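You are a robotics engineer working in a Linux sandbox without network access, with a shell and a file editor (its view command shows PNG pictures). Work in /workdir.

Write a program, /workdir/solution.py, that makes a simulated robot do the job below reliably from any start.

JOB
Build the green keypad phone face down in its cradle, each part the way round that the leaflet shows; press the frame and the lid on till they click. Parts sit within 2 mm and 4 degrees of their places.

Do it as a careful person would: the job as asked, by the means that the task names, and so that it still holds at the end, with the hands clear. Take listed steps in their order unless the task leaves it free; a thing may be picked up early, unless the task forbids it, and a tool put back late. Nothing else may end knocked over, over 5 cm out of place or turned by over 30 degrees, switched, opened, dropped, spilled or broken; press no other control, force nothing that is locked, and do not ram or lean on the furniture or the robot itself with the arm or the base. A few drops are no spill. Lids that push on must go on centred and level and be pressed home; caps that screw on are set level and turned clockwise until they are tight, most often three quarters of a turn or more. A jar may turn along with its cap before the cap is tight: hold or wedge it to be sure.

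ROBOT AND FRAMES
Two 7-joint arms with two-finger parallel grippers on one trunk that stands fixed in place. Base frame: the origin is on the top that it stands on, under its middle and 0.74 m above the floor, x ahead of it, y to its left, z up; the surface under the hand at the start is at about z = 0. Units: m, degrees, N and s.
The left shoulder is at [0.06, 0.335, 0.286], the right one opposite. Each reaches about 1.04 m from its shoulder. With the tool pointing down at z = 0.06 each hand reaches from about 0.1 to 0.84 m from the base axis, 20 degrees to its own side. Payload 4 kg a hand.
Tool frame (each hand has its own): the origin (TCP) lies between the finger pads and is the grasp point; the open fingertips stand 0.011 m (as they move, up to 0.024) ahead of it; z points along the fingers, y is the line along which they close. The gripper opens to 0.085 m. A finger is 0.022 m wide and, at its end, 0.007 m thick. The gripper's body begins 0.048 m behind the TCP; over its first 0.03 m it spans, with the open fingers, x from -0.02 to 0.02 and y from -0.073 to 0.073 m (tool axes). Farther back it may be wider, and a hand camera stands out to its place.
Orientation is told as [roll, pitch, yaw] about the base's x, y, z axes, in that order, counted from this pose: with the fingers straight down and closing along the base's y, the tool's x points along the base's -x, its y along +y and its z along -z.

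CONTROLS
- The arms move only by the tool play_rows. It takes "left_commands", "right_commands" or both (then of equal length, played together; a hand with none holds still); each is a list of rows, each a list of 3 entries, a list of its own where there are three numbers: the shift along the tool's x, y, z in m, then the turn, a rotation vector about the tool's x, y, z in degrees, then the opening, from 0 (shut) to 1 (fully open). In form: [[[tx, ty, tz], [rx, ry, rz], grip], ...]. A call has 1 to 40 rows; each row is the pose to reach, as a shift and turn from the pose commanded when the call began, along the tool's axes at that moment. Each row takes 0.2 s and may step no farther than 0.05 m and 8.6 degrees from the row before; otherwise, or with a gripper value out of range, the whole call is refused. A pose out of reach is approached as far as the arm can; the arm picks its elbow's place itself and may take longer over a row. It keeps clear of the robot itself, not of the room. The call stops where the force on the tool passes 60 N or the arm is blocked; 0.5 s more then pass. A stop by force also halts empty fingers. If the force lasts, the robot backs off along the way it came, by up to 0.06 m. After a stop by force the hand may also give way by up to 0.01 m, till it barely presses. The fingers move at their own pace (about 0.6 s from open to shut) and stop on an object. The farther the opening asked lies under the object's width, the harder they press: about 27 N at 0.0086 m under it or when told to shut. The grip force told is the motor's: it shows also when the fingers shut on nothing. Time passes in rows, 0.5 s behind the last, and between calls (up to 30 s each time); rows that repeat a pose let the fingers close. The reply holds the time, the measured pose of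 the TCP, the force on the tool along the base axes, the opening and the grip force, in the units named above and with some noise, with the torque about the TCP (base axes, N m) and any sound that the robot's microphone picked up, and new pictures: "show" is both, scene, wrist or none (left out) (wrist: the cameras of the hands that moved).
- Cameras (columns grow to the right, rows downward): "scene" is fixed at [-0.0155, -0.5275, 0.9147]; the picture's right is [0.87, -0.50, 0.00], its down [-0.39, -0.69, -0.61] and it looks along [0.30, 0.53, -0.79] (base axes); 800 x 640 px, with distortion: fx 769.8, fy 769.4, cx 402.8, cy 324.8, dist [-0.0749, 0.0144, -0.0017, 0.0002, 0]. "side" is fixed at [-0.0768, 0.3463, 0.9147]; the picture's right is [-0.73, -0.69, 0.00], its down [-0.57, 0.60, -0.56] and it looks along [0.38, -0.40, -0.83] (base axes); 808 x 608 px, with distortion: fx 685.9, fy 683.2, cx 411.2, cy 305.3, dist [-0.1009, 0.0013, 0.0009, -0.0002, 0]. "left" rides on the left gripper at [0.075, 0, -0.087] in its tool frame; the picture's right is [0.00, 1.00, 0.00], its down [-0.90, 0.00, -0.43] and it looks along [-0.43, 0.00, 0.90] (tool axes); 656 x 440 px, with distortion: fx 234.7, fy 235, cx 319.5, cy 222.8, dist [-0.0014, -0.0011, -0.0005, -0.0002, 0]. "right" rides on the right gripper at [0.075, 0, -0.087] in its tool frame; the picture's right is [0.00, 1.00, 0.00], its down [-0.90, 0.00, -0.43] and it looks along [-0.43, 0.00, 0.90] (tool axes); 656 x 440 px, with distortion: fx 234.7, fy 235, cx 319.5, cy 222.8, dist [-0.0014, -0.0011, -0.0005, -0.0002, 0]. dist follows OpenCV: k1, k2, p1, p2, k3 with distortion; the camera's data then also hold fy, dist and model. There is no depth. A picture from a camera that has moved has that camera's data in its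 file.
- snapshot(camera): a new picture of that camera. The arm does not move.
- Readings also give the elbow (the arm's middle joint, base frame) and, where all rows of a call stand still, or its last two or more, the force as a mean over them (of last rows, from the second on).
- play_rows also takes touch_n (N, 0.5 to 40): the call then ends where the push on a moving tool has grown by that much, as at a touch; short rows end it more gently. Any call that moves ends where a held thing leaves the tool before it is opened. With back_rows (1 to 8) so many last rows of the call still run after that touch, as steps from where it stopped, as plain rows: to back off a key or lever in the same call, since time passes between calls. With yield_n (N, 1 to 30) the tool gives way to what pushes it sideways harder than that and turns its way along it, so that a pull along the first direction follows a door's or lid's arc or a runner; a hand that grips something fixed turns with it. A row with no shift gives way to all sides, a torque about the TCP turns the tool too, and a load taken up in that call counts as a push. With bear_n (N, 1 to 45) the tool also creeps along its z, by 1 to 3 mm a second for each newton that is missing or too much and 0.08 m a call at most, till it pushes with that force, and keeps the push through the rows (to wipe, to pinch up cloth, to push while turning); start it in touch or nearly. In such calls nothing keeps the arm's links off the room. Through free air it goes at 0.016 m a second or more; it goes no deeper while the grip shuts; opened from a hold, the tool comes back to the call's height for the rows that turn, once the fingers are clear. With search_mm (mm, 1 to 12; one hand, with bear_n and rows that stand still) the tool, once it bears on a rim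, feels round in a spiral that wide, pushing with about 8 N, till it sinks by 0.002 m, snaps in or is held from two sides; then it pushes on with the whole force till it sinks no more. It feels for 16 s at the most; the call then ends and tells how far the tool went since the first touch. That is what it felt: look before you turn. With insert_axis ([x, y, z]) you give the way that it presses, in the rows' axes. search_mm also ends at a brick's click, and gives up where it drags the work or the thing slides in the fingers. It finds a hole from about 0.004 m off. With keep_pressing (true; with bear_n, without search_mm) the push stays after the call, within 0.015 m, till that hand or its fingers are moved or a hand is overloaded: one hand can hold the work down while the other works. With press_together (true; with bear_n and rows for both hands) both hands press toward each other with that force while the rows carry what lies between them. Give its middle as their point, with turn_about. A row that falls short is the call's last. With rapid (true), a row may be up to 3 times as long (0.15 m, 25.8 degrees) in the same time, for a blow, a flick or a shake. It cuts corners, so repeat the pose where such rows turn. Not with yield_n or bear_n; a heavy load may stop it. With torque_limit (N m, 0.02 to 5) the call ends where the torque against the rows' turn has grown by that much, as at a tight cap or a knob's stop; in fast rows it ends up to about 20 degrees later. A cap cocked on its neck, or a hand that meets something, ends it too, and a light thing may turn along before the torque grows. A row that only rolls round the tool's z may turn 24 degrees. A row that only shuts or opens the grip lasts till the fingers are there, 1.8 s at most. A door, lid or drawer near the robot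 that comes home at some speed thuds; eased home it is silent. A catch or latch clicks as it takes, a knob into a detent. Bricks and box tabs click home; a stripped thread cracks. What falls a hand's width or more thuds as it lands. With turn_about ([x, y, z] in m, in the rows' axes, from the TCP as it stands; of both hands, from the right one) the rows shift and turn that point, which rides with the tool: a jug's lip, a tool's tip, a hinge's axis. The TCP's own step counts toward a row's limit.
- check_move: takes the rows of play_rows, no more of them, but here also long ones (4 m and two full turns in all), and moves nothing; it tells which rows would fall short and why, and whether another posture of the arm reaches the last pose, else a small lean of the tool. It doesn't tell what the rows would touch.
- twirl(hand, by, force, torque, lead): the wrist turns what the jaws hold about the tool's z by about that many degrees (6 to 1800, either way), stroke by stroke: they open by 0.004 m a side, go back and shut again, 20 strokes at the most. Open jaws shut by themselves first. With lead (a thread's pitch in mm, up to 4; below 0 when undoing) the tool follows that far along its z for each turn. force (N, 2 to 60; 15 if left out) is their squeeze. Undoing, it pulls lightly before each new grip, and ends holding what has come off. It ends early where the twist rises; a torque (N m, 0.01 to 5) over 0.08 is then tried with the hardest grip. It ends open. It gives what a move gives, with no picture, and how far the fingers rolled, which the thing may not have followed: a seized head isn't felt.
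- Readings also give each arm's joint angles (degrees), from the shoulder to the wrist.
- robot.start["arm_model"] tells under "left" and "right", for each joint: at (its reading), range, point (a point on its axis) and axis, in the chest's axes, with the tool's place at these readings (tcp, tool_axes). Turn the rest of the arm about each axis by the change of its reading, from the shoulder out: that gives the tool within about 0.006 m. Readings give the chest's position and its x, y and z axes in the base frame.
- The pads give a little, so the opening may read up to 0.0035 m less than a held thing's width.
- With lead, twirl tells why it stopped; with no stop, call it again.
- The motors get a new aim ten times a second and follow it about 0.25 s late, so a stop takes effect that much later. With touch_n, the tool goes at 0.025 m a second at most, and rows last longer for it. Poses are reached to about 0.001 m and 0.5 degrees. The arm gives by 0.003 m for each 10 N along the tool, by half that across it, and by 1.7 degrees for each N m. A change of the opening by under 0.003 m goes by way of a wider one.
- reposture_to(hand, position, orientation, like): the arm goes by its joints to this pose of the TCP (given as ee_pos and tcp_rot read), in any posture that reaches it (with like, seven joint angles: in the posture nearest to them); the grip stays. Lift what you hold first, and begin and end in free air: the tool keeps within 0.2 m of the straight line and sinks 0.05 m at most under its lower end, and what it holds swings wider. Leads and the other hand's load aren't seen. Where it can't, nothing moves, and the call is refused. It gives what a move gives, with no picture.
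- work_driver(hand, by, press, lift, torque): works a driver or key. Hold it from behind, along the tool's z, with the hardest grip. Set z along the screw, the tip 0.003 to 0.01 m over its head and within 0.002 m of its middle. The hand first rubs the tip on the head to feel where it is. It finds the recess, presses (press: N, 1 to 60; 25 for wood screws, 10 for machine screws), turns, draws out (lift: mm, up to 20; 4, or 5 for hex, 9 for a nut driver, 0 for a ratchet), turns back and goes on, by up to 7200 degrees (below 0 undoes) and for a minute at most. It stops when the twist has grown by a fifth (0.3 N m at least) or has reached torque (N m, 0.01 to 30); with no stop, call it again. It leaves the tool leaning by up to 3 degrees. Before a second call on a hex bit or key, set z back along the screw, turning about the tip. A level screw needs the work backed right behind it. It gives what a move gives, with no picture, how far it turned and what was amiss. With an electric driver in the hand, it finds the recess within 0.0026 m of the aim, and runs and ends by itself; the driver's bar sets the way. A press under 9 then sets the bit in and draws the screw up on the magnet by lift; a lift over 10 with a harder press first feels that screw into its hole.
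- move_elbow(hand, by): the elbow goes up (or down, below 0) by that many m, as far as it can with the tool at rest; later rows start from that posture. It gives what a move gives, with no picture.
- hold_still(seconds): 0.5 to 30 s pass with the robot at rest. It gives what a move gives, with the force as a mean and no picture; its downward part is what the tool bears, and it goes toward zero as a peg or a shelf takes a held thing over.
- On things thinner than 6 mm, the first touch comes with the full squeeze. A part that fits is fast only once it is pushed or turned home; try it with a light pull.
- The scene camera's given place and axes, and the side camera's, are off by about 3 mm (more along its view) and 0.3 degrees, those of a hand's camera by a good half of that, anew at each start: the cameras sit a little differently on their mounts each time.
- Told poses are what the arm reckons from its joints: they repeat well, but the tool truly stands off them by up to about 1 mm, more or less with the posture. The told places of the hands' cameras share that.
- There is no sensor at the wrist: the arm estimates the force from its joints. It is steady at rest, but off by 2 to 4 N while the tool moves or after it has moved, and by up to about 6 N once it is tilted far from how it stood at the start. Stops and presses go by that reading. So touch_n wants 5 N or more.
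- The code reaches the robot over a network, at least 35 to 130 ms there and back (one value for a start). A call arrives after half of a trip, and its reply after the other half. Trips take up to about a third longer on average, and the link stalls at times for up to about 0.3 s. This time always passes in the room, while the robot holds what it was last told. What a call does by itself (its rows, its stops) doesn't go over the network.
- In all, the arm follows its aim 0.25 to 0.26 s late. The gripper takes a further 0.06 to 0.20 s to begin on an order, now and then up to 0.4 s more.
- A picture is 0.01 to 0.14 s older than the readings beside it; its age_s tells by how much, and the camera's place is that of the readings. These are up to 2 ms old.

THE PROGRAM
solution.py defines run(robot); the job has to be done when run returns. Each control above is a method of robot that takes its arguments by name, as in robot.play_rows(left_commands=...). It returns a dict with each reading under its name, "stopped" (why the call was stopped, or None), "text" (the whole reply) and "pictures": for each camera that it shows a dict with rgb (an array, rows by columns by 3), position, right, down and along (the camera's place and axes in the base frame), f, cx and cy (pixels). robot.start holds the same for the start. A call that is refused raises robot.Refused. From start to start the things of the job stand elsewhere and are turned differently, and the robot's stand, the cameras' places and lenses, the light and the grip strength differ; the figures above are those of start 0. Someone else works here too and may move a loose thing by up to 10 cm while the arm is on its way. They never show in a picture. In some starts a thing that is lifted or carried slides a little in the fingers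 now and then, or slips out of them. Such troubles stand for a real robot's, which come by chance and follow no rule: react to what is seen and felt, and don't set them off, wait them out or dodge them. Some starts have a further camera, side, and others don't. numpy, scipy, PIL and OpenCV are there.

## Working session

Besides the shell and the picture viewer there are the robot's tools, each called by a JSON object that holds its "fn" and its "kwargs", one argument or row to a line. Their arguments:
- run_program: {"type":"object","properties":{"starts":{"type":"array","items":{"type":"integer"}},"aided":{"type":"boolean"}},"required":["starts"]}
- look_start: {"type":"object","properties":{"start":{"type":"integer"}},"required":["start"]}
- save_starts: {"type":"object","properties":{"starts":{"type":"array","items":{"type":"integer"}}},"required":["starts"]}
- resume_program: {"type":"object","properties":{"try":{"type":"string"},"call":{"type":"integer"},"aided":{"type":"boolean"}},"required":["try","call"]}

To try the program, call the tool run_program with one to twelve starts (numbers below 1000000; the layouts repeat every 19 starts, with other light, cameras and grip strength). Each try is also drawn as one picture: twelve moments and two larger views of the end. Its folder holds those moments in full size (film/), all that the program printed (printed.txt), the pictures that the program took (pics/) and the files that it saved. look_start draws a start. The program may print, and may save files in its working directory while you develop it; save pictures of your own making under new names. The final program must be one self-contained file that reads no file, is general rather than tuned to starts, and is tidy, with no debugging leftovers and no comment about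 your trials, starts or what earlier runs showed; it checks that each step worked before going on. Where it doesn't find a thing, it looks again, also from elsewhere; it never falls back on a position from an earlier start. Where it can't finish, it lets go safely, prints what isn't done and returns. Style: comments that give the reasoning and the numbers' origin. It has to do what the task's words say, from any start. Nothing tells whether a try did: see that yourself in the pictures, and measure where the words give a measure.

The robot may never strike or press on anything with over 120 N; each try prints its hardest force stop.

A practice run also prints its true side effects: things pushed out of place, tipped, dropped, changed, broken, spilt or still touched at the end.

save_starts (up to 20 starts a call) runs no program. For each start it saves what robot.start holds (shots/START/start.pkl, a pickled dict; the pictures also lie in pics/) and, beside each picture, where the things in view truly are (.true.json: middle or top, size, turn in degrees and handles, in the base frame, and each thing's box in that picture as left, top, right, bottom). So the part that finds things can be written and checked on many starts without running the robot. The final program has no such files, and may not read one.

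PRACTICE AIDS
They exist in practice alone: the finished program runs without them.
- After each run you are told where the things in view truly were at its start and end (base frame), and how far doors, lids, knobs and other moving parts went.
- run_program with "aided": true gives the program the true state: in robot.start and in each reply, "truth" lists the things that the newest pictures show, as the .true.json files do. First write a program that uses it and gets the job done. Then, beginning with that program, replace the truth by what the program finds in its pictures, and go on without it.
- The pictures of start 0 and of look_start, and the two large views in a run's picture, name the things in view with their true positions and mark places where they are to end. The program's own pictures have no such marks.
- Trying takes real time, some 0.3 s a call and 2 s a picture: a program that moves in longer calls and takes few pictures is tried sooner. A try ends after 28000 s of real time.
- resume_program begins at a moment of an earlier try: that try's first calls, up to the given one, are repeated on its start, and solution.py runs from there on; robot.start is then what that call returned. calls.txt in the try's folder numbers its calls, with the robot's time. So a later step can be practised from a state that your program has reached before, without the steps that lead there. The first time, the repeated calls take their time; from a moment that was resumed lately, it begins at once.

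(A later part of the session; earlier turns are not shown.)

{"fn": "run_program", "kwargs": {
  "starts": [3,6,11],
  "aided": true
}}

```text
start 3: the program ran to its end; ended at 5794 s after 4139 calls; force stops 0; side effects: none; picture: runs/021_start3/film.png
truly, at the start (base frame, m): front shell middle [0.331, 0.298, 0.019], turned -80.0 degrees; rubber keypad middle [0.208, 0.276, 0.017], turned -80.0 degrees; small display middle [0.224, 0.184, 0.017], turned -80.0 degrees; earpiece middle [0.225, -0.113, 0.017], turned -94.0 degrees; logic board middle [0.347, 0.205, 0.017], turned -80.0 degrees; round loudspeaker middle [0.27, -0.116, 0.018], turned -94.0 degrees; square camera middle [0.266, -0.172, 0.018], turned -94.0 degrees; vibration motor middle [0.222, -0.169, 0.018], turned -94.0 degrees; slim battery middle [0.249, -0.053, 0.018], turned -94.0 degrees; middle frame middle [0.407, -0.06, 0.014], turned -64.0 degrees; battery lid middle [0.355, -0.217, 0.012], turned 56.0 degrees; front parts board middle [0.295, 0.244, 0.008], turned -80.0 degrees; keypad phone leaflet middle [0.617, 0.096, 0.133], turned -87.0 degrees; rear parts board middle [0.325, -0.116, 0.008], turned -94.0 degrees; red scrap tray middle [0.31, 0.545, 0.011], turned -90.0 degrees
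truly, at the end (base frame, m): front shell middle [0.35, 0.08, 0.016], turned -90.0 degrees; rubber keypad middle [0.32, 0.08, 0.015], turned -90.0 degrees; small display middle [0.371, 0.08, 0.015], turned -90.0 degrees; earpiece middle [0.413, -0.014, 0.002], turned 59.0 degrees; logic board middle [0.35, 0.08, 0.019], turned -90.0 degrees; round loudspeaker middle [0.474, 0.035, 0.003], turned 4.0 degrees; square camera middle [0.4, 0.08, 0.027], turned 90.0 degrees; vibration motor middle [0.371, -0.002, 0.03], turned -113.0 degrees; slim battery middle [0.289, 0.022, 0.01], turned -94.0 degrees; middle frame middle [0.35, 0.08, 0.022], turned -90.0 degrees; battery lid middle [0.352, 0.079, 0.037], turned -89.0 degrees; rear parts board middle [0.407, -0.035, 0.022], turned -92.0 degrees; front parts board middle [0.295, 0.244, 0.008], turned -80.0 degrees; orange phone cover middle [0.35, 0.7, 0.031], turned -90.0 degrees; camera rest middle [0.3, 0.84, 0.008], turned -90.0 degrees; new twin camera middle [0.397, 0.7, 0.022], turned -90.0 degrees
 fingers missed the tumbled vibration motor.
The vibration motor does not lie face up.
Trying again: the left hand did not get to its pose (the arm fell short).
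The vibration motor does not lie face up.
Trying again: the fingers missed the tumbled vibration motor.
The vibration motor does not lie face up.
Trying again: the fingers missed the tumbled vibration motor.
Trying again: the vibration motor is not to be found.
Trying again: the vibration motor is not to be found.
GAVE UP the vibration motor could not be put in
The square camera does not lie face up.
Trying again: the right hand did not get to its pose (the arm fell short).
The square camera does not lie face up.
Trying again: the part has slipped out of the fingers.
Trying again: dropped square camera.
The square camera does not lie face up.
The square camera does not lie face up.
The loudspeaker does not lie face up.
Trying again: the fingers missed the tumbled loudspeaker.
The loudspeaker does not lie face up.
Trying again: the fingers missed the tumbled loudspeaker.
Trying again: neither arm can take the loudspeaker where it lies.
Trying again: neither arm can take the loudspeaker where it lies.
Trying again: neither arm can take the loudspeaker where it lies.
Trying again: neither arm can take the loudspeaker where it lies.
Trying again: neither arm can take the loudspeaker where it lies.
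Trying again: neither arm can take the loudspeaker where it lies.
GAVE UP the loudspeaker could not be put in
The battery leaves no room for the fingers.
The battery leaves no room for the fingers.
Trying again: the fingers met something on the way down to the battery.
Trying again: the battery is not to be found.
Trying again: the battery is not to be found.
Trying again: the battery is not to be found.
Trying again: the battery is not to be found.
Trying again: the fingers met something on the way down to the battery.
Trying again: the right hand did not get to its pose (the arm fell short).
Trying again: the battery is not to be found.
GAVE UP the battery could not be put in
Trying again: dropped lid.
Trying again: the lid is not to be found.
Trying again: the lid is not to be found.
Trying again: the lid is not to be found.
Trying again: the lid is not to be found.
Trying again: the lid is not to be found.
Trying again: the lid is not to be found.
Trying again: the cradle does not show clearly.
GAVE UP the lid could not be put in
The phone is built; the frame and the lid have clicked.
calls 4139 t 5794.3

start 6: the program ran to its end; ended at 1588 s after 1213 calls; force stops 0; side effects: none; picture: runs/021_start6/film.png
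truly, at the start (base frame, m): front shell middle [0.319, 0.282, 0.019], turned -103.0 degrees; rubber keypad middle [0.197, 0.309, 0.017], turned -103.0 degrees; small display middle [0.176, 0.217, 0.017], turned -103.0 degrees; earpiece middle [0.225, -0.059, 0.017], turned -97.0 degrees; logic board middle [0.298, 0.19, 0.017], turned -103.0 degrees; round loudspeaker middle [0.269, -0.064, 0.018], turned -97.0 degrees; square camera middle [0.263, -0.12, 0.018], turned -97.0 degrees; vibration motor middle [0.218, -0.114, 0.018], turned -97.0 degrees; slim battery middle [0.252, 0.0, 0.018], turned -97.0 degrees; middle frame middle [0.207, -0.293, 0.006], turned -83.0 degrees; battery lid middle [0.387, -0.177, 0.012], turned 17.0 degrees; rear parts board middle [0.325, -0.067, 0.008], turned -97.0 degrees; keypad phone leaflet middle [0.597, 0.148, 0.133], turned -82.0 degrees; front parts board middle [0.264, 0.245, 0.008], turned -103.0 degrees; red scrap tray middle [0.31, 0.545, 0.011], turned -90.0 degrees
truly, at the end (base frame, m): front shell middle [0.35, 0.08, 0.016], turned -90.0 degrees; rubber keypad middle [0.321, 0.08, 0.015], turned -90.0 degrees; small display middle [0.372, 0.08, 0.015], turned -90.0 degrees; earpiece middle [0.405, 0.081, 0.015], turned -91.0 degrees; logic board middle [0.351, 0.08, 0.019], turned -90.0 degrees; round loudspeaker middle [0.376, 0.088, 0.026], turned -135.0 degrees; square camera middle [0.4, 0.08, 0.027], turned -180.0 degrees; vibration motor middle [0.376, 0.065, 0.026], turned -89.0 degrees; slim battery middle [0.328, 0.081, 0.027], turned -90.0 degrees; middle frame middle [0.35, 0.08, 0.022], turned -90.0 degrees; battery lid middle [0.35, 0.08, 0.028], turned -90.0 degrees; rear parts board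 middle [0.325, -0.067, 0.008], turned -97.0 degrees; front parts board middle [0.264, 0.245, 0.008], turned -103.0 degrees; orange phone cover middle [0.35, 0.7, 0.031], turned -90.0 degrees; camera rest middle [0.3, 0.84, 0.008], turned -90.0 degrees; red scrap tray middle [0.31, 0.545, 0.011], turned -90.0 degrees
Trying again: dropped front shell.
Trying again: the part has slipped out of the fingers.
Trying again: dropped earpiece.
Trying again: dropped display.
Trying again: dropped keypad.
Trying again: dropped logic board.
Trying again: dropped middle frame.
Trying again: dropped vibration motor.
Trying again: dropped square camera.
The square camera does not lie face up.
The square camera does not lie face up.
The square camera does not lie face up.
The square camera does not lie face up.
Trying again: dropped loudspeaker.
Trying again: dropped battery.
Trying again: the fingers met something on the way down to the battery.
Trying again: the fingers met something on the way down to the battery.
Trying again: dropped lid.
The phone is built; the frame and the lid have clicked.
calls 1213 t 1588.0

start 11: the program ran to its end; ended at 862 s after 710 calls; force stops 0; side effects: none; picture: runs/021_start11/film.png
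truly, at the start (base frame, m): front shell middle [0.292, 0.315, 0.019], turned -70.0 degrees; rubber keypad middle [0.175, 0.273, 0.017], turned -70.0 degrees; small display middle [0.207, 0.184, 0.017], turned -70.0 degrees; earpiece middle [0.25, -0.109, 0.017], turned -90.0 degrees; logic board middle [0.324, 0.227, 0.017], turned -70.0 degrees; round loudspeaker middle [0.295, -0.109, 0.018], turned -90.0 degrees; square camera middle [0.295, -0.165, 0.018], turned -90.0 degrees; vibration motor middle [0.25, -0.165, 0.018], turned -90.0 degrees; slim battery middle [0.27, -0.047, 0.018], turned -90.0 degrees; middle frame middle [0.426, -0.073, 0.014], turned -81.0 degrees; battery lid middle [0.089, -0.181, 0.004], turned -2.0 degrees; rear parts board middle [0.35, -0.105, 0.008], turned -90.0 degrees; keypad phone leaflet middle [0.616, 0.091, 0.133], turned -91.0 degrees; front parts board middle [0.266, 0.256, 0.008], turned -70.0 degrees; red scrap tray middle [0.31, 0.545, 0.011], turned -90.0 degrees
truly, at the end (base frame, m): front shell middle [0.35, 0.08, 0.016], turned -90.0 degrees; rubber keypad middle [0.32, 0.08, 0.015], turned -90.0 degrees; small display middle [0.371, 0.08, 0.015], turned -90.0 degrees; earpiece middle [0.401, 0.031, 0.002], turned -162.0 degrees; logic board middle [0.35, 0.08, 0.019], turned -90.0 degrees; round loudspeaker middle [0.291, -0.12, 0.018], turned -92.0 degrees; square camera middle [0.29, -0.176, 0.018], turned -92.0 degrees; vibration motor middle [0.244, -0.174, 0.018], turned -92.0 degrees; slim battery middle [0.269, -0.057, 0.018], turned -93.0 degrees; middle frame middle [0.423, 0.001, 0.007], turned -93.0 degrees; battery lid middle [0.089, -0.181, 0.004], turned -2.0 degrees; rear parts board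 middle [0.346, -0.119, 0.008], turned -92.0 degrees; keypad phone leaflet middle [0.616, 0.091, 0.133], turned -91.0 degrees; black rubber pad middle [0.14, -0.615, 0.018], turned -90.0 degrees; pink phone body middle [0.24, -0.615, 0.019], turned -90.0 degrees; phone parts board middle [0.24, -0.615, 0.008], turned -90.0 degrees
Trying again: dropped front shell.
Trying again: dropped earpiece.
The earpiece leaves no room for the fingers.
Trying again: the fingers met something on the way down to the earpiece.
Trying again: the fingers met something on the way down to the earpiece.
Trying again: the fingers met something on the way down to the earpiece.
Trying again: the fingers met something on the way down to the earpiece.
Trying again: the fingers met something on the way down to the earpiece.
Trying again: the fingers met something on the way down to the earpiece.
Trying again: the fingers met something on the way down to the earpiece.
GAVE UP the earpiece could not be put in
Trying again: dropped display.
Trying again: the fingers closed to 46.9 mm on the display.
Trying again: the fingers closed to 47.9 mm on the display.
Trying again: dropped keypad.
Trying again: dropped logic board.
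Trying again: dropped middle frame.
Trying again: the fingers closed to 51.1 mm on the middle frame.
Trying again: the fingers closed to 51.1 mm on the middle frame.
Trying again: the middle frame is no longer under the hand.
The middle frame leaves no room for the fingers.
Trying again: the fingers closed to 50.8 mm on the middle frame.
Trying again: the fingers closed to 51.1 mm on the middle frame.
The middle frame leaves no room for the fingers.
Trying again: the fingers met something on the way down to the middle frame.
The middle frame leaves no room for the fingers.
Trying again: the fingers met something on the way down to the middle frame.
GAVE UP the middle frame could not be put in
Not done: the middle frame could not be put in. Not in place: earpiece, middle frame, vibration motor, square camera, loudspeaker, battery, lid
calls 710 t 861.7
```

```bash
cd /workdir; ls; cat mk.sh; wc -l src/*.py; ls runs 2>/dev/null | tail; ls dev
```

```text
dev
mk.sh
out
pics
runs
shots
solution.py
src
src_v1
start0
#!/bin/sh
cd /workdir; if [ "$1" = final ]; then cat src/*.py > solution.py; else cat src/*.py dev/hook.py > solution.py; fi; python -c "import ast;ast.parse(open('solution.py').read())"; wc -l solution.py
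   53 src/10_head.py
  156 src/20_models.py
  272 src/30_vision.py
  264 src/40_arm.py
  762 src/50_task.py
 1507 total
017_start8
017_start9
018_start2
018_start3
018_start9
019_start3
020_start3
021_start11
021_start3
021_start6
ba.py
base.py
c1.py
cal1.py
col.py
collect.py
data.py
e1.py
f1.py
f2.py
f3.py
g1.py
g2.py
g3.py
g4.py
g5.py
g6.py
g7.py
g8.py
h1.py
h2.py
hook.py
k1.py
k2.py
k3.py
k4.py
kin0.py
lib.py
m1.py
m2.py
m3.py
m4.py
m5.py
meas.py
n1.py
p1.py
q1.py
q2.py
q3.py
q4.py
q5.py
q6.py
rep.py
t1.py
v1.py
v2.py
v3.py
x_drop.py
x_grip.py
x_pocket.py
```

```bash
cd /workdir; cat src/10_head.py src/20_models.py
```

```text
import collections
import copy
import itertools

import cv2
import numpy as np
from scipy.spatial.transform import Rotation


# ------------------------------------------------------------------ poses

def shift(x=0.0, y=0.0, z=0.0):
    pose = np.eye(4)
    pose[:3, 3] = x, y, z
    return pose


def turn(x=0.0, y=0.0, z=0.0):
    """The pose that turns by this rotation vector."""
    pose = np.eye(4)
    pose[:3, :3] = Rotation.from_rotvec([x, y, z], degrees=True).as_matrix()
    return pose


def rotvec(pose):
    return Rotation.from_matrix(pose[:3, :3]).as_rotvec(degrees=True)


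def apply(pose, points):
    return np.asarray(points, float) @ pose[:3, :3].T + pose[:3, 3]


def between(a, b):
    """Pose b as seen from pose a."""
    return np.linalg.inv(a) @ b


def heading(pose):
    """Direction of a pose's x axis in the table plane (its y axis is read: that stays level when a tool leans)."""
    return np.degrees(np.arctan2(-pose[0, 1], pose[1, 1]))


def wrap(angle, period=360.0):
    return (angle + period / 2) % period - period / 2


def norm(vector):
    return float(np.linalg.norm(vector))


class Trouble(Exception):
    """A step did not work out; the text says what was seen or felt."""



# ------------------------------------------------------------------ what the things look like

# A paint is a box in the colour space of View: lightness, red over green, blue over yellow.
# The boxes hold what the hand cameras show of each surface in light and shade, once the mat is balanced.
PAINTS = {
    "black": ((3.0, 4.35), (-0.10, 0.08), (-0.05, 0.20)),
    "glass": ((3.0, 4.60), (-0.30, 0.04), (-0.05, 0.20)),   # black that mirrors, amid green
    "dark": ((3.0, 4.50), (-0.04, 0.16), (-0.25, 0.12)),    # a narrow black into which gold or copper bleeds
    "slate": ((3.9, 4.65), (-0.04, 0.04), (-0.02, 0.07)),
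    "cream": ((4.9, 5.62), (0.00, 0.07), (-0.18, -0.07)),
    "white": ((4.8, 5.62), (-0.01, 0.06), (-0.07, 0.00)),
    "green": ((3.6, 5.00), (-0.80, -0.42), (-0.08, 0.03)),
    "blue": ((4.2, 5.00), (-0.48, -0.12), (0.20, 0.75)),
    "gold": ((4.5, 5.55), (0.08, 0.27), (-0.75, -0.28)),
    "orange": ((4.2, 5.20), (0.27, 0.58), (-1.30, -0.55)),
    "copper": ((4.2, 5.05), (0.18, 0.42), (-0.80, -0.25)),
    "red": ((4.1, 5.00), (0.42, 1.10), (-0.60, -0.15)),
    "pale": ((4.8, 5.62), (-0.01, 0.25), (-0.15, 0.02)),   # a small bright patch into which red bleeds
    "paper": ((4.3, 5.62), (-0.01, 0.07), (-0.14, -0.02)),
    "board": ((4.6, 5.50), (-0.085, -0.025), (0.05, 0.15)),
    "mat": ((4.4, 5.30), (-0.27, -0.17), (0.01, 0.09)),
}

# A face is a prism over an outline (anticlockwise), from one height to another; a print has no thickness.
Face = collections.namedtuple("Face", "outline low top paint")
# Samples of edges: foot and top of the wall, the directions outward and along, the paints on both sides, and
# whether the edge belongs to a narrow stripe, which a rough pose would mistake for its neighbour.
Edges = collections.namedtuple("Edges", "low top normal tangent inside outside narrow")


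def box(u0, u1, v0, v1, corner=0.0):
    corners = [(u1 - corner, v1 - corner), (u0 + corner, v1 - corner), (u0 + corner, v0 + corner),
               (u1 - corner, v0 + corner)]
    angles = np.radians(np.linspace(0, 90, 7 if corner else 1))
    return np.vstack([np.add(centre, corner * np.c_[np.cos(angles + k * np.pi / 2), np.sin(angles + k * np.pi / 2)])
                      for k, centre in enumerate(corners)])


def disc(u, v, radius):
    angles = np.linspace(0, 2 * np.pi, 48, endpoint=False)
    return np.c_[u + radius * np.cos(angles), v + radius * np.sin(angles)]


def along(outline, spacing):
    """Evenly spaced points on an outline with their outward normals."""
    sides = np.roll(outline, -1, axis=0) - outline
    lengths = np.linalg.norm(sides, axis=1)
    ends = np.cumsum(lengths)
    count = max(8, int(ends[-1] / spacing))
    runs = (np.arange(count) + 0.5) / count * ends[-1]
    index = np.searchsorted(ends, runs)
    direction = sides[index] / lengths[index, None]
    points = outline[index] + direction * (runs - ends[index] + lengths[index])[:, None]
    return points, direction[:, ::-1] * (1, -1)


class Model:
    """A thing as its body and the faces on it, in its own frame: u toward the phone's top end, v across, z up
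    from its underside. From these come probes (spots of known paint) and edge samples."""

    def __init__(self, name, faces, height=None):
        self.name, self.faces = name, faces
        self.body = faces[0]
        self.length, self.width = np.ptp(self.body.outline, axis=0)
        self.height = height or max(face.top for face in faces)
        self.small = self.length < 30
        self.sample_edges()
        self.place_probes()

    def uppermost(self, point, below):
        """The number of the last face before this one that covers the point, or -1."""
        covering = [index for index, face in enumerate(self.faces[:below])
                    if cv2.pointPolygonTest(face.outline.astype(np.float32), tuple(map(float, point)), False) > 0]
        return covering[-1] if covering else -1

    def sample_edges(self):
        samples = []
        for index, face in enumerate(self.faces):
            narrow = not self.small and np.ptp(face.outline, axis=0).min() < 3
            for point, normal in zip(*along(face.outline, 0.7 if self.small else 1.5)):
                if self.uppermost(point - 0.5 * normal, len(self.faces)) == index:
                    under = self.uppermost(point + 0.7 * normal, index)
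                    samples.append(((*point, face.low), (*point, face.top), (*normal, 0), (-normal[1], normal[0], 0),
                                    face.paint or "", under >= 0 and self.faces[under].paint or "", narrow))
        self.edges = Edges(*map(np.array, zip(*samples)))

    def place_probes(self):
        """Groups of spots: one for each paint, and a ring round the body where its paint must not be.

        Colours bleed by about two pixels, so the spots keep 3 mm from borders where there is room for that."""
        cell = 0.25
        origin = self.body.outline.min(axis=0) - 1
        paints = np.zeros((np.ptp(self.body.outline, axis=0)[::-1] / cell + 9).astype(int), np.uint8)
        names = [None] + list(dict.fromkeys(face.paint for face in self.faces if face.paint))
        for face in self.faces:
            cv2.fillPoly(paints, [np.round((face.outline - origin) / cell).astype(np.int32)], names.index(face.paint))
        points, normals = along(self.body.outline, (self.length + self.width) / 12)
        self.probes = [(self.body.paint, False, points + (2.5 if self.small else 3.5) * normals)]
        for number, paint in enumerate(names[1:], 1):
            depth = cv2.distanceTransform((paints == number).astype(np.uint8), cv2.DIST_L2, 5) * cell
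            spots = np.argwhere(depth >= min(3.0, 0.7 * depth.max()))[:, ::-1] * cell + origin
            chosen = [spots[0]]
            gaps = np.full(len(spots), np.inf)
            for _ in range(10 if self.small or number > 1 else 28):   # each as far as can be from those before
                gaps = np.minimum(gaps, np.linalg.norm(spots - chosen[-1], axis=1))
                chosen.append(spots[gaps.argmax()])
            self.probes.append((paint, True, np.array(chosen)))


def printed(outline, height, paint):
    return Face(outline, height, height, paint)


# All sizes were measured in close pictures from the hand cameras.
PHONE = box(-63, 63, -27, 27, 7)
CRADLE = Model("cradle", [
    Face(box(-82.15, 82.15, -41.9, 41.9, 7), -12, 0, "cream"),
    printed(np.array([[80, 0], [70, 10], [70, -10]], float), 0.3, "red")])
SHELL = Model("front shell", [
    Face(PHONE, 0, 3.4, "green"),
    printed(box(-0.3, 43.5, -17.9, 17.9, 1), 1.5, "glass"),
    printed(box(-49.9, -8.8, -19.8, 19.8, 3), 1.5, None)], height=8.4)
EARPIECE = Model("earpiece", [
    Face(box(-9, 9, -4.5, 4.5, 2), 0, 2.8, "dark"),
    printed(box(-5.5, 5.5, -3.05, 3.05, 2.5), 3.2, "gold")])
DISPLAY = Model("display", [
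    Face(box(-25, 25, -19.9, 19.9), 0, 3, "white"),
    printed(box(-24.8, -10.8, -12, 12), 3.4, "orange")])
KEYPAD = Model("keypad", [
    Face(box(-23, 23, -22, 22, 2.5), 0, 3, "white"),
    printed(box(17.3, 21.2, -15, 15), 3.3, "blue")]
    + [printed(disc(u, v, 1.5), 3.2, None) for u in (-19, -11, -3, 5, 13) for v in (-13, 0, 13)])
LOGIC_BOARD = Model("logic board", [
    Face(np.array([(60.3, 17.5), (53.3, 17.5), (53.3, 24.45), (-53.3, 24.45), (-53.3, 17.5), (-60.3, 17.5),
                   (-60.3, -17.5), (-53.3, -17.5), (-53.3, -24.45), (53.3, -24.45), (53.3, -17.5), (60.3, -17.5)]),
         0, 1.7, "blue"),
    printed(box(-47.5, -21.6, 0.5, 17.3, 1), 2.8, "gold"),
    printed(box(-1.8, 22.1, -12.9, 12.9, 1), 5, "white")])
FRAME = Model("middle frame", [Face(PHONE, 0, 7, "slate")]
              + [printed(box(-0.6, 4.5, v - 1.25, v + 1.25), 7.3, "gold") for v in (-6, -10, -14)], height=12)
MOTOR = Model("vibration motor", [
    Face(box(-8, 8, -3.5, 3.5, 1), 0, 5.7, "red"),
    printed(box(-4.1, 4.1, -2.05, 2.05), 6, "pale")])
CAMERA = Model("square camera", [
    Face(box(-5.5, 5.5, -5.5, 5.5, 1), 0, 4.8, "copper"),
    printed(disc(0, 0, 4.35), 6, "dark")])
LOUDSPEAKER = Model("loudspeaker", [
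    Face(disc(0, 0, 10), 0, 5.7, "white"),
    printed(disc(0, 0, 7.85), 6, "black")])
BATTERY = Model("battery", [
    Face(box(-28, 28, -19, 19, 1.5), 0, 6, "cream"),
    printed(box(19, 27.8, -18.8, 18.8), 6, "red")])
LID = Model("lid", [Face(PHONE, 0, 9, "green"), printed(disc(50.2, 0, 6.65), 9.2, "glass")]
            + [printed(box(u - 0.9, u + 0.9, -18, 18), 9, None) for u in range(-50, -15, 5)])
```

```bash
cd /workdir; cat src/30_vision.py
```

```text
# ------------------------------------------------------------------ finding things in the hand cameras

FULL_OPENING = 85.0
# A hand camera's told place in the tool frame; its axes are the picture's right, its down and the line of sight.
TOLD_MOUNT = shift(75, 0, -87.5) @ turn(y=-25.5) @ turn(z=90)
MAT_COLOUR = np.array([92.0, 120.0, 112.0])   # the mat in neutral light; each camera is balanced to it


def tip_reach(opening):
    """How far the fingertips stand ahead of the TCP: they swing on 57 mm links (fitted to touches on a plate)."""
    return 24.4 - 57.15 + np.sqrt(57.15 ** 2 - (opening / 2 - 5.5) ** 2)


def colour_gain(pictures):
    """What to multiply a camera's colours by. The mat is the commonest greenish surface above the fingers."""
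    pixels = np.vstack([picture["rgb"][:250].reshape(-1, 3) for picture in pictures]) + 4.0
    red, blue = np.log(pixels[:, 0] / pixels[:, 1]), np.log(pixels[:, 2] / pixels[:, 1])
    on_mat = (-0.5 < red) & (red < -0.12) & (-0.25 < blue) & (blue < 0.12) & (pixels[:, 1] > 45)
    return MAT_COLOUR / (np.median(pixels[on_mat], axis=0) - 4) if on_mat.any() else np.ones(3)


def corners(xs, ys, zs):
    return np.array(list(itertools.product(xs, ys, zs)), float)


def sample(image, pixels):
    pixels = pixels.astype(np.float32)
    return cv2.remap(image, pixels[..., 0], pixels[..., 1], cv2.INTER_LINEAR, borderMode=cv2.BORDER_REPLICATE)


class View:
    """One picture of a hand camera with the pose of its hand."""

    def __init__(self, picture, tool, opening, mount, gain):
        self.picture, self.tool = picture, tool
        self.camera = tool @ mount
        self.image = cv2.GaussianBlur((picture["rgb"] * gain).astype(np.float32), (0, 0), 0.6)
        # In logarithms shade changes only the lightness; the 20 keeps the grain of dark pixels down.
        red, green, blue = np.moveaxis(np.log(self.image + 20), 2, 0)
        self.colour = (red + green + blue) / 3, red - green, blue - (red + green) / 2
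        self.maps = {}
        self.hidden = np.zeros(red.shape, np.uint8)
        self.hide_hand(opening)

    def project(self, points):
        x, y, depth = np.moveaxis(apply(np.linalg.inv(self.camera), points), -1, 0)
        x, y = x / np.maximum(depth, 1), y / np.maximum(depth, 1)
        k1, k2, p1, p2, k3 = self.picture.get("dist", np.zeros(5))
        r2 = np.minimum(x * x + y * y, 4)
        stretch = 1 + r2 * (k1 + r2 * (k2 + r2 * k3))
        column = (x * stretch + 2 * p1 * x * y + p2 * (r2 + 2 * x * x)) * self.picture["f"]
        row = (y * stretch + 2 * p2 * x * y + p1 * (r2 + 2 * y * y)) * self.picture.get("fy", self.picture["f"])
        return np.stack([column + self.picture["cx"], row + self.picture["cy"]], axis=-1)

    def frame_edge(self, pose, points, tangents, normals):
        """Where edge samples lie in the picture, and the directions along and outward there."""
        pixels, ahead, outside = (self.project(apply(pose, points + 0.1 * step)) for step in (0, tangents, normals))
        lengthwise = (ahead - pixels) / (np.linalg.norm(ahead - pixels, axis=1, keepdims=True) + 1e-9)
        across = lengthwise[:, ::-1] * (-1, 1)
        return pixels, lengthwise, across * np.sign(((outside - pixels) * across).sum(axis=1, keepdims=True))

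    def hull(self, pose, points):
        """A mask of what a convex solid covers in the picture."""
        mask = np.zeros_like(self.hidden)
        pixels = np.clip(self.project(apply(pose, points)), -5000, 5000)
        return cv2.fillConvexPoly(mask, cv2.convexHull(np.round(pixels).astype(np.int32)), 1)

    def hide_hand(self, opening):
        half, tip = opening / 2, tip_reach(opening)
        solids = [corners((-20, 20), (-34, 34), (-70, -48))]
        for sign in (1, -1):
            pad = corners((-11.5, 11.5), (sign * half, sign * (half + 8)), (tip - 38, tip))
            knuckle = corners((-15, 15), (sign * (half + 4), sign * (half + 24)), (tip - 52, tip - 30))
            root = corners((-20, 20), (sign * 24, sign * 66), (-62, -56))
            solids += [pad, np.vstack([knuckle, corners((-9, 9), (sign * (half + 10),), (tip - 8,))]),
                       np.vstack([knuckle, root])]
        for solid in solids:
            self.hidden |= self.hull(self.tool, solid)

    def without(self, *things):
        """The same view with these things (model, pose) counted as being in the way."""
        view = copy.copy(self)
        for model, pose in things:
            solid = [(*point, z) for point in model.body.outline for z in (0, model.height)]
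            view.hidden = view.hidden | self.hull(pose, solid)
        return view

    def sees(self, pixels, margin=1):
        hidden = cv2.dilate(self.hidden, np.ones((2 * margin + 1,) * 2, np.uint8))
        hidden = cv2.copyMakeBorder(hidden[4:-4, 4:-4], 4, 4, 4, 4, cv2.BORDER_CONSTANT, value=1)
        return sample(hidden, pixels[None] if pixels.ndim == 2 else pixels).reshape(pixels.shape[:-1]) == 0

    def unlike(self, paint):
        """Per pixel: 0 where the colour is this paint's, rising to 1 where it is clearly another."""
        if paint not in self.maps:
            distance = sum(((channel - np.clip(channel, *limits)) / slack) ** 2
                           for channel, limits, slack in zip(self.colour, PAINTS[paint], (0.2, 0.06, 0.06)))
            self.maps[paint] = (distance / (1 + distance)).astype(np.float32)
        return self.maps[paint]


def grid(pose, count, step):
    """Points in a pose's xy plane, count steps each way from its origin."""
    ticks = np.arange(-count, count + 1) * step
    us, vs = np.meshgrid(ticks, ticks, indexing="ij")
    return apply(pose, np.stack([us, vs, np.zeros_like(us)], axis=-1))


def paint_maps(views, points, paints):
    """How unlike each paint the points look, as a mean over the views that show them; 0.5 where none does."""
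    pixels = [view.project(points) for view in views]
    shown = [view.sees(spots).astype(np.float32) for view, spots in zip(views, pixels)]
    return {paint: (sum(seen * sample(view.unlike(paint), spots) for view, spots, seen in zip(views, pixels, shown))
                    + 0.005) / (sum(shown) + 0.01) for paint in paints}


def search(model, views, guess, reach, angles, step, allowed=None):
    """Slide and turn the model's probes in the plane of the guess; the best misfit (0 to 1) and its pose."""
    pad = int((np.hypot(model.length, model.width) / 2 + 4) / step) + 1
    count = int(reach / step)
    points = grid(guess @ shift(z=model.body.top), count + pad, step)
    maps = {}
    for paint, unlike in paint_maps(views, points, {group[0] for group in model.probes}).items():
        maps[paint, True], maps[paint, False] = unlike, 1 - unlike
    size = 2 * count + 1
    barred = np.zeros((size, size), np.float32)
    if allowed:
        barred += ~allowed(points[pad:-pad, pad:-pad])
    best = np.inf, guess
    for angle in angles:
        rotation = turn(z=angle)
        total = barred.copy()
        for paint, wanted, spots in model.probes:
            cells = np.round(spots @ rotation[:2, :2].T / step).astype(int) + pad
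            misfit = sum(maps[paint, wanted][i:i + size, j:j + size] for i, j in cells) / len(cells)
            total += misfit ** 2 / len(model.probes)   # squared, so that no group can be made up for by the others
        i, j = np.unravel_index(total.argmin(), total.shape)
        if total[i, j] < best[0] ** 2:
            best = float(total[i, j]) ** 0.5, guess @ shift((i - count) * step, (j - count) * step) @ rotation
    return best


def find_patches(views, paint, plane, reach, step):
    """Compact patches of a paint in a pose's xy plane: the pose of each (its y along the longer side) and its sides."""
    count = int(reach / step)
    unlike = paint_maps(views, grid(plane, count, step), [paint])[paint]
    mask = cv2.morphologyEx((unlike < 0.4).astype(np.uint8), cv2.MORPH_OPEN, np.ones((3, 3)))
    for contour in cv2.findContours(mask.T.copy(), cv2.RETR_EXTERNAL, cv2.CHAIN_APPROX_NONE)[0]:
        middle, sides, angle = cv2.minAreaRect(contour)
        if cv2.contourArea(cv2.convexHull(contour)) > 0.6 * sides[0] * sides[1]:
            place = shift(*(np.array(middle) - count) * step) @ turn(z=angle + 90 * (sides[0] > sides[1]))
            yield plane @ place, *(np.sort(sides) + 1) * step


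def find_tumbled(part, view, plane, reach, step):
    """Pose and sides of each patch of a small part's body paint, such as it shows lying on its back or side: no
    smaller than its smallest face and, seen at a slant, not much over its largest."""
    return [(pose, short, long) for pose, short, long in find_patches([view], part.body.paint, plane, reach, step)
            if 0.7 * part.width < long < 1.3 * part.length + 4 and 2 < short < part.width + part.height + 2]


def match_edges(edges, pose, view, reach):
    """Look across each visible edge sample for the picture's edge, up to reach pixels off.

    Returns the samples (model frame), their normals in the picture, the pixels found and a weight (0: none)."""
    pixels, tangent, normal = view.frame_edge(pose, edges.top, edges.tangent, edges.normal)
    # Where a wall shows, its top, its foot and its shadow lie side by side and cannot be told apart.
    wall = ((view.project(apply(pose, edges.low)) - pixels) * normal).sum(axis=1)
    offsets = np.arange(-reach - 2, reach + 2.01, 0.5)
    line = pixels[:, None] + offsets[:, None] * normal[:, None]
    profile = sum(sample(view.image, line + side * tangent[:, None]) for side in (-0.8, 0, 0.8)) / 3
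    slope = np.linalg.norm(profile[:, 2:] - profile[:, :-2], axis=2)[:, 2:-2]   # at offsets[3:-3]
    # Crossing outward, the inside paint has to end or the outside paint has to begin.
    change = np.zeros_like(slope)
    for paints, sign in ((edges.inside, 1), (edges.outside, -1)):
        for paint in set(paints) - {""}:
            unlike = sample(view.unlike(paint), line[paints == paint])
            change[paints == paint] += sign * (unlike[:, 6:] - unlike[:, :-6])
    peaks = (slope[:, 1:-1] >= slope[:, :-2]) & (slope[:, 1:-1] > slope[:, 2:])
    sharpness = slope - cv2.erode(slope, np.ones((1, 9), np.uint8))   # a shadow's rim is soft
    merit = peaks * sharpness[:, 1:-1] ** 0.75 * np.clip(change[:, 1:-1] + 0.3, 0, 0.8)
    merit *= np.exp(-0.5 * (offsets[4:-4] / reach) ** 2)
    at, rows = merit.argmax(axis=1), np.arange(len(pixels))
    before, peak, after = (slope[rows, at + k] for k in range(3))
    offset = offsets[4 + at] + 0.25 * (before - after) / np.minimum(before - 2 * peak + after, -1e-6)
    weight = np.clip((peak - 3) / 12, 0, 1) * np.clip(change[rows, at + 1] * 2 + 0.3, 0, 1) * peaks[rows, at]
    used = view.sees(pixels, 3) & (wall < 0.5) & ~(edges.narrow & (reach > 2))
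    return edges.top[used], normal[used], (pixels + offset[:, None] * normal)[used], weight[used]


def nudged(pose, step):
    return pose @ shift(*step[:3]) @ turn(*step[3:])


def fit(edges, views, pose, spread, prior=None, rough=4):
    """Bring the edges onto the pictures' edges, from a pose that is up to rough pixels off. The pose is also drawn
    toward the prior one (else the first), with this spread along and about its own axes.

    Returns the pose and the share of the visible edge that was found there."""
    prior, spread = pose if prior is None else prior, np.array(spread, float)
    for reach in (rough, rough, 3, 2, 2):
        tolerance = reach if reach > 2 else 1.0
        matches = [(view, *match_edges(edges, pose, view, reach)) for view in views]
        weight = np.concatenate([match[4] for match in matches])
        if weight.sum() < 8:
            return pose, 0.0

        def misses(pose):
            return np.concatenate([((view.project(apply(pose, points)) - found) * normal).sum(axis=1)
                                   for view, points, normal, found, _ in matches])

        for _ in range(3):
            miss = misses(pose)
            slopes = np.array([(misses(nudged(pose, step)) - miss) / 0.01 for step in np.eye(6) * 0.01]).T
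            trust = weight * np.clip(1 - (miss / tolerance) ** 2, 0, 1) ** 2
            # Neighbouring samples err alike: a picture counts as 20 measurements, each good to 0.25 pixels.
            trust *= 20 * len(views) / len(miss) / 0.25 ** 2
            drift = between(prior, pose)
            drift = np.r_[drift[:3, 3], rotvec(drift)]
            system = slopes.T @ (slopes * trust[:, None]) + np.diag(spread ** -2)
            pose = nudged(pose, np.linalg.solve(system, -slopes.T @ (trust * miss) - drift / spread ** 2))
    return pose, float(np.mean((abs(misses(pose)) < 0.8) & (weight > 0.1)))


def find_mount(views):
    """The camera's true place on its hand, from views with the fingers wide open.

    The hand stands still in its camera's pictures, so in their mean it is sharp against a blur. Five of its edges
    on each side (tool frame, dark on the inside) are slid until they lie on the strongest contrast."""
    tip, samples = tip_reach(FULL_OPENING), []
    for side in (1, -1):
        y = side * FULL_OPENING / 2
        for start, end, outward in (
                ((-10, y, tip - 26), (-10, y, tip - 5), (-1, 0, 0)),                            # pad's far edge
                ((-6, y, tip - 0.3), (6, y, tip - 0.3), (0, 0, 1)),                             # its tip
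                ((11, y + 2 * side, tip - 34), (11, y + 2 * side, tip - 4), (0, side, 0)),      # rubber on metal
                ((11, y + 3 * side, tip - 36.8), (11, y + 6 * side, tip - 36.8), (0, 0, 1)),    # metal's rear end
                ((10.8, 9 * side, -48.8), (10.8, 14 * side, -48.8), (0, 0, 1))):                # the body's front
            samples += [(point, np.subtract(end, start) / 100, outward) for point in np.linspace(start, end, 10)]
    points, tangents, normals = map(np.array, zip(*samples))
    view, grey = views[0], np.mean([view.image.mean(axis=2) for view in views], axis=0)
    across = view.frame_edge(view.tool, points, tangents, normals)[2]
    offset = np.zeros(3)
    for step in (0.55, 0.12, 0.03):   # the first grid spans 5.5 mm each way, over three times the usual error
        trials = offset + corners(*[np.arange(-10, 11) * step] * 3)
        pixels = view.project(apply(view.tool, points + trials[:, None]))
        contrast = sample(grey, pixels + 0.8 * across) - sample(grey, pixels - 0.8 * across)
        offset = trials[(np.sign(contrast) * np.sqrt(abs(contrast))).mean(axis=1).argmax()]
    return shift(*-offset) @ TOLD_MOUNT


def find_leaflet(views, cradle):
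    """The leaflet's foot as the line x = a + b y: mat or a parts board lie before it and paper behind it."""
    ys = cradle[1, 3] + np.arange(-200, 201, 8)
    xs = cradle[0, 3] + np.arange(60, 300, 2)
    points = corners(xs, ys, [0]).reshape(len(xs), len(ys), 3)
    paper = []
    for view in views:
        pixels = view.project(points)
        paper.append(np.where(view.sees(pixels), 1 - sample(view.unlike("paper"), pixels), 0.0))
    paper = np.max(paper, axis=0).astype(np.float32)
    begins = np.zeros_like(paper)
    begins[4:-4] = sum(paper[4 + k:len(xs) - 4 + k] - paper[4 - k:len(xs) - 4 - k] for k in (1, 2, 3, 4)) / 4
    columns = np.broadcast_to(np.arange(len(ys)), paper.shape)
    lines = []
    for slope in np.arange(-0.3, 0.301, 0.01):
        rows = np.arange(len(xs))[:, None] + slope * (ys - cradle[1, 3]) / 2
        score = sample(begins, np.stack([columns, rows], axis=-1)).mean(axis=1)
        lines.append((score.max(), xs[score.argmax()] - slope * cradle[1, 3], slope))
    return max(lines)
```

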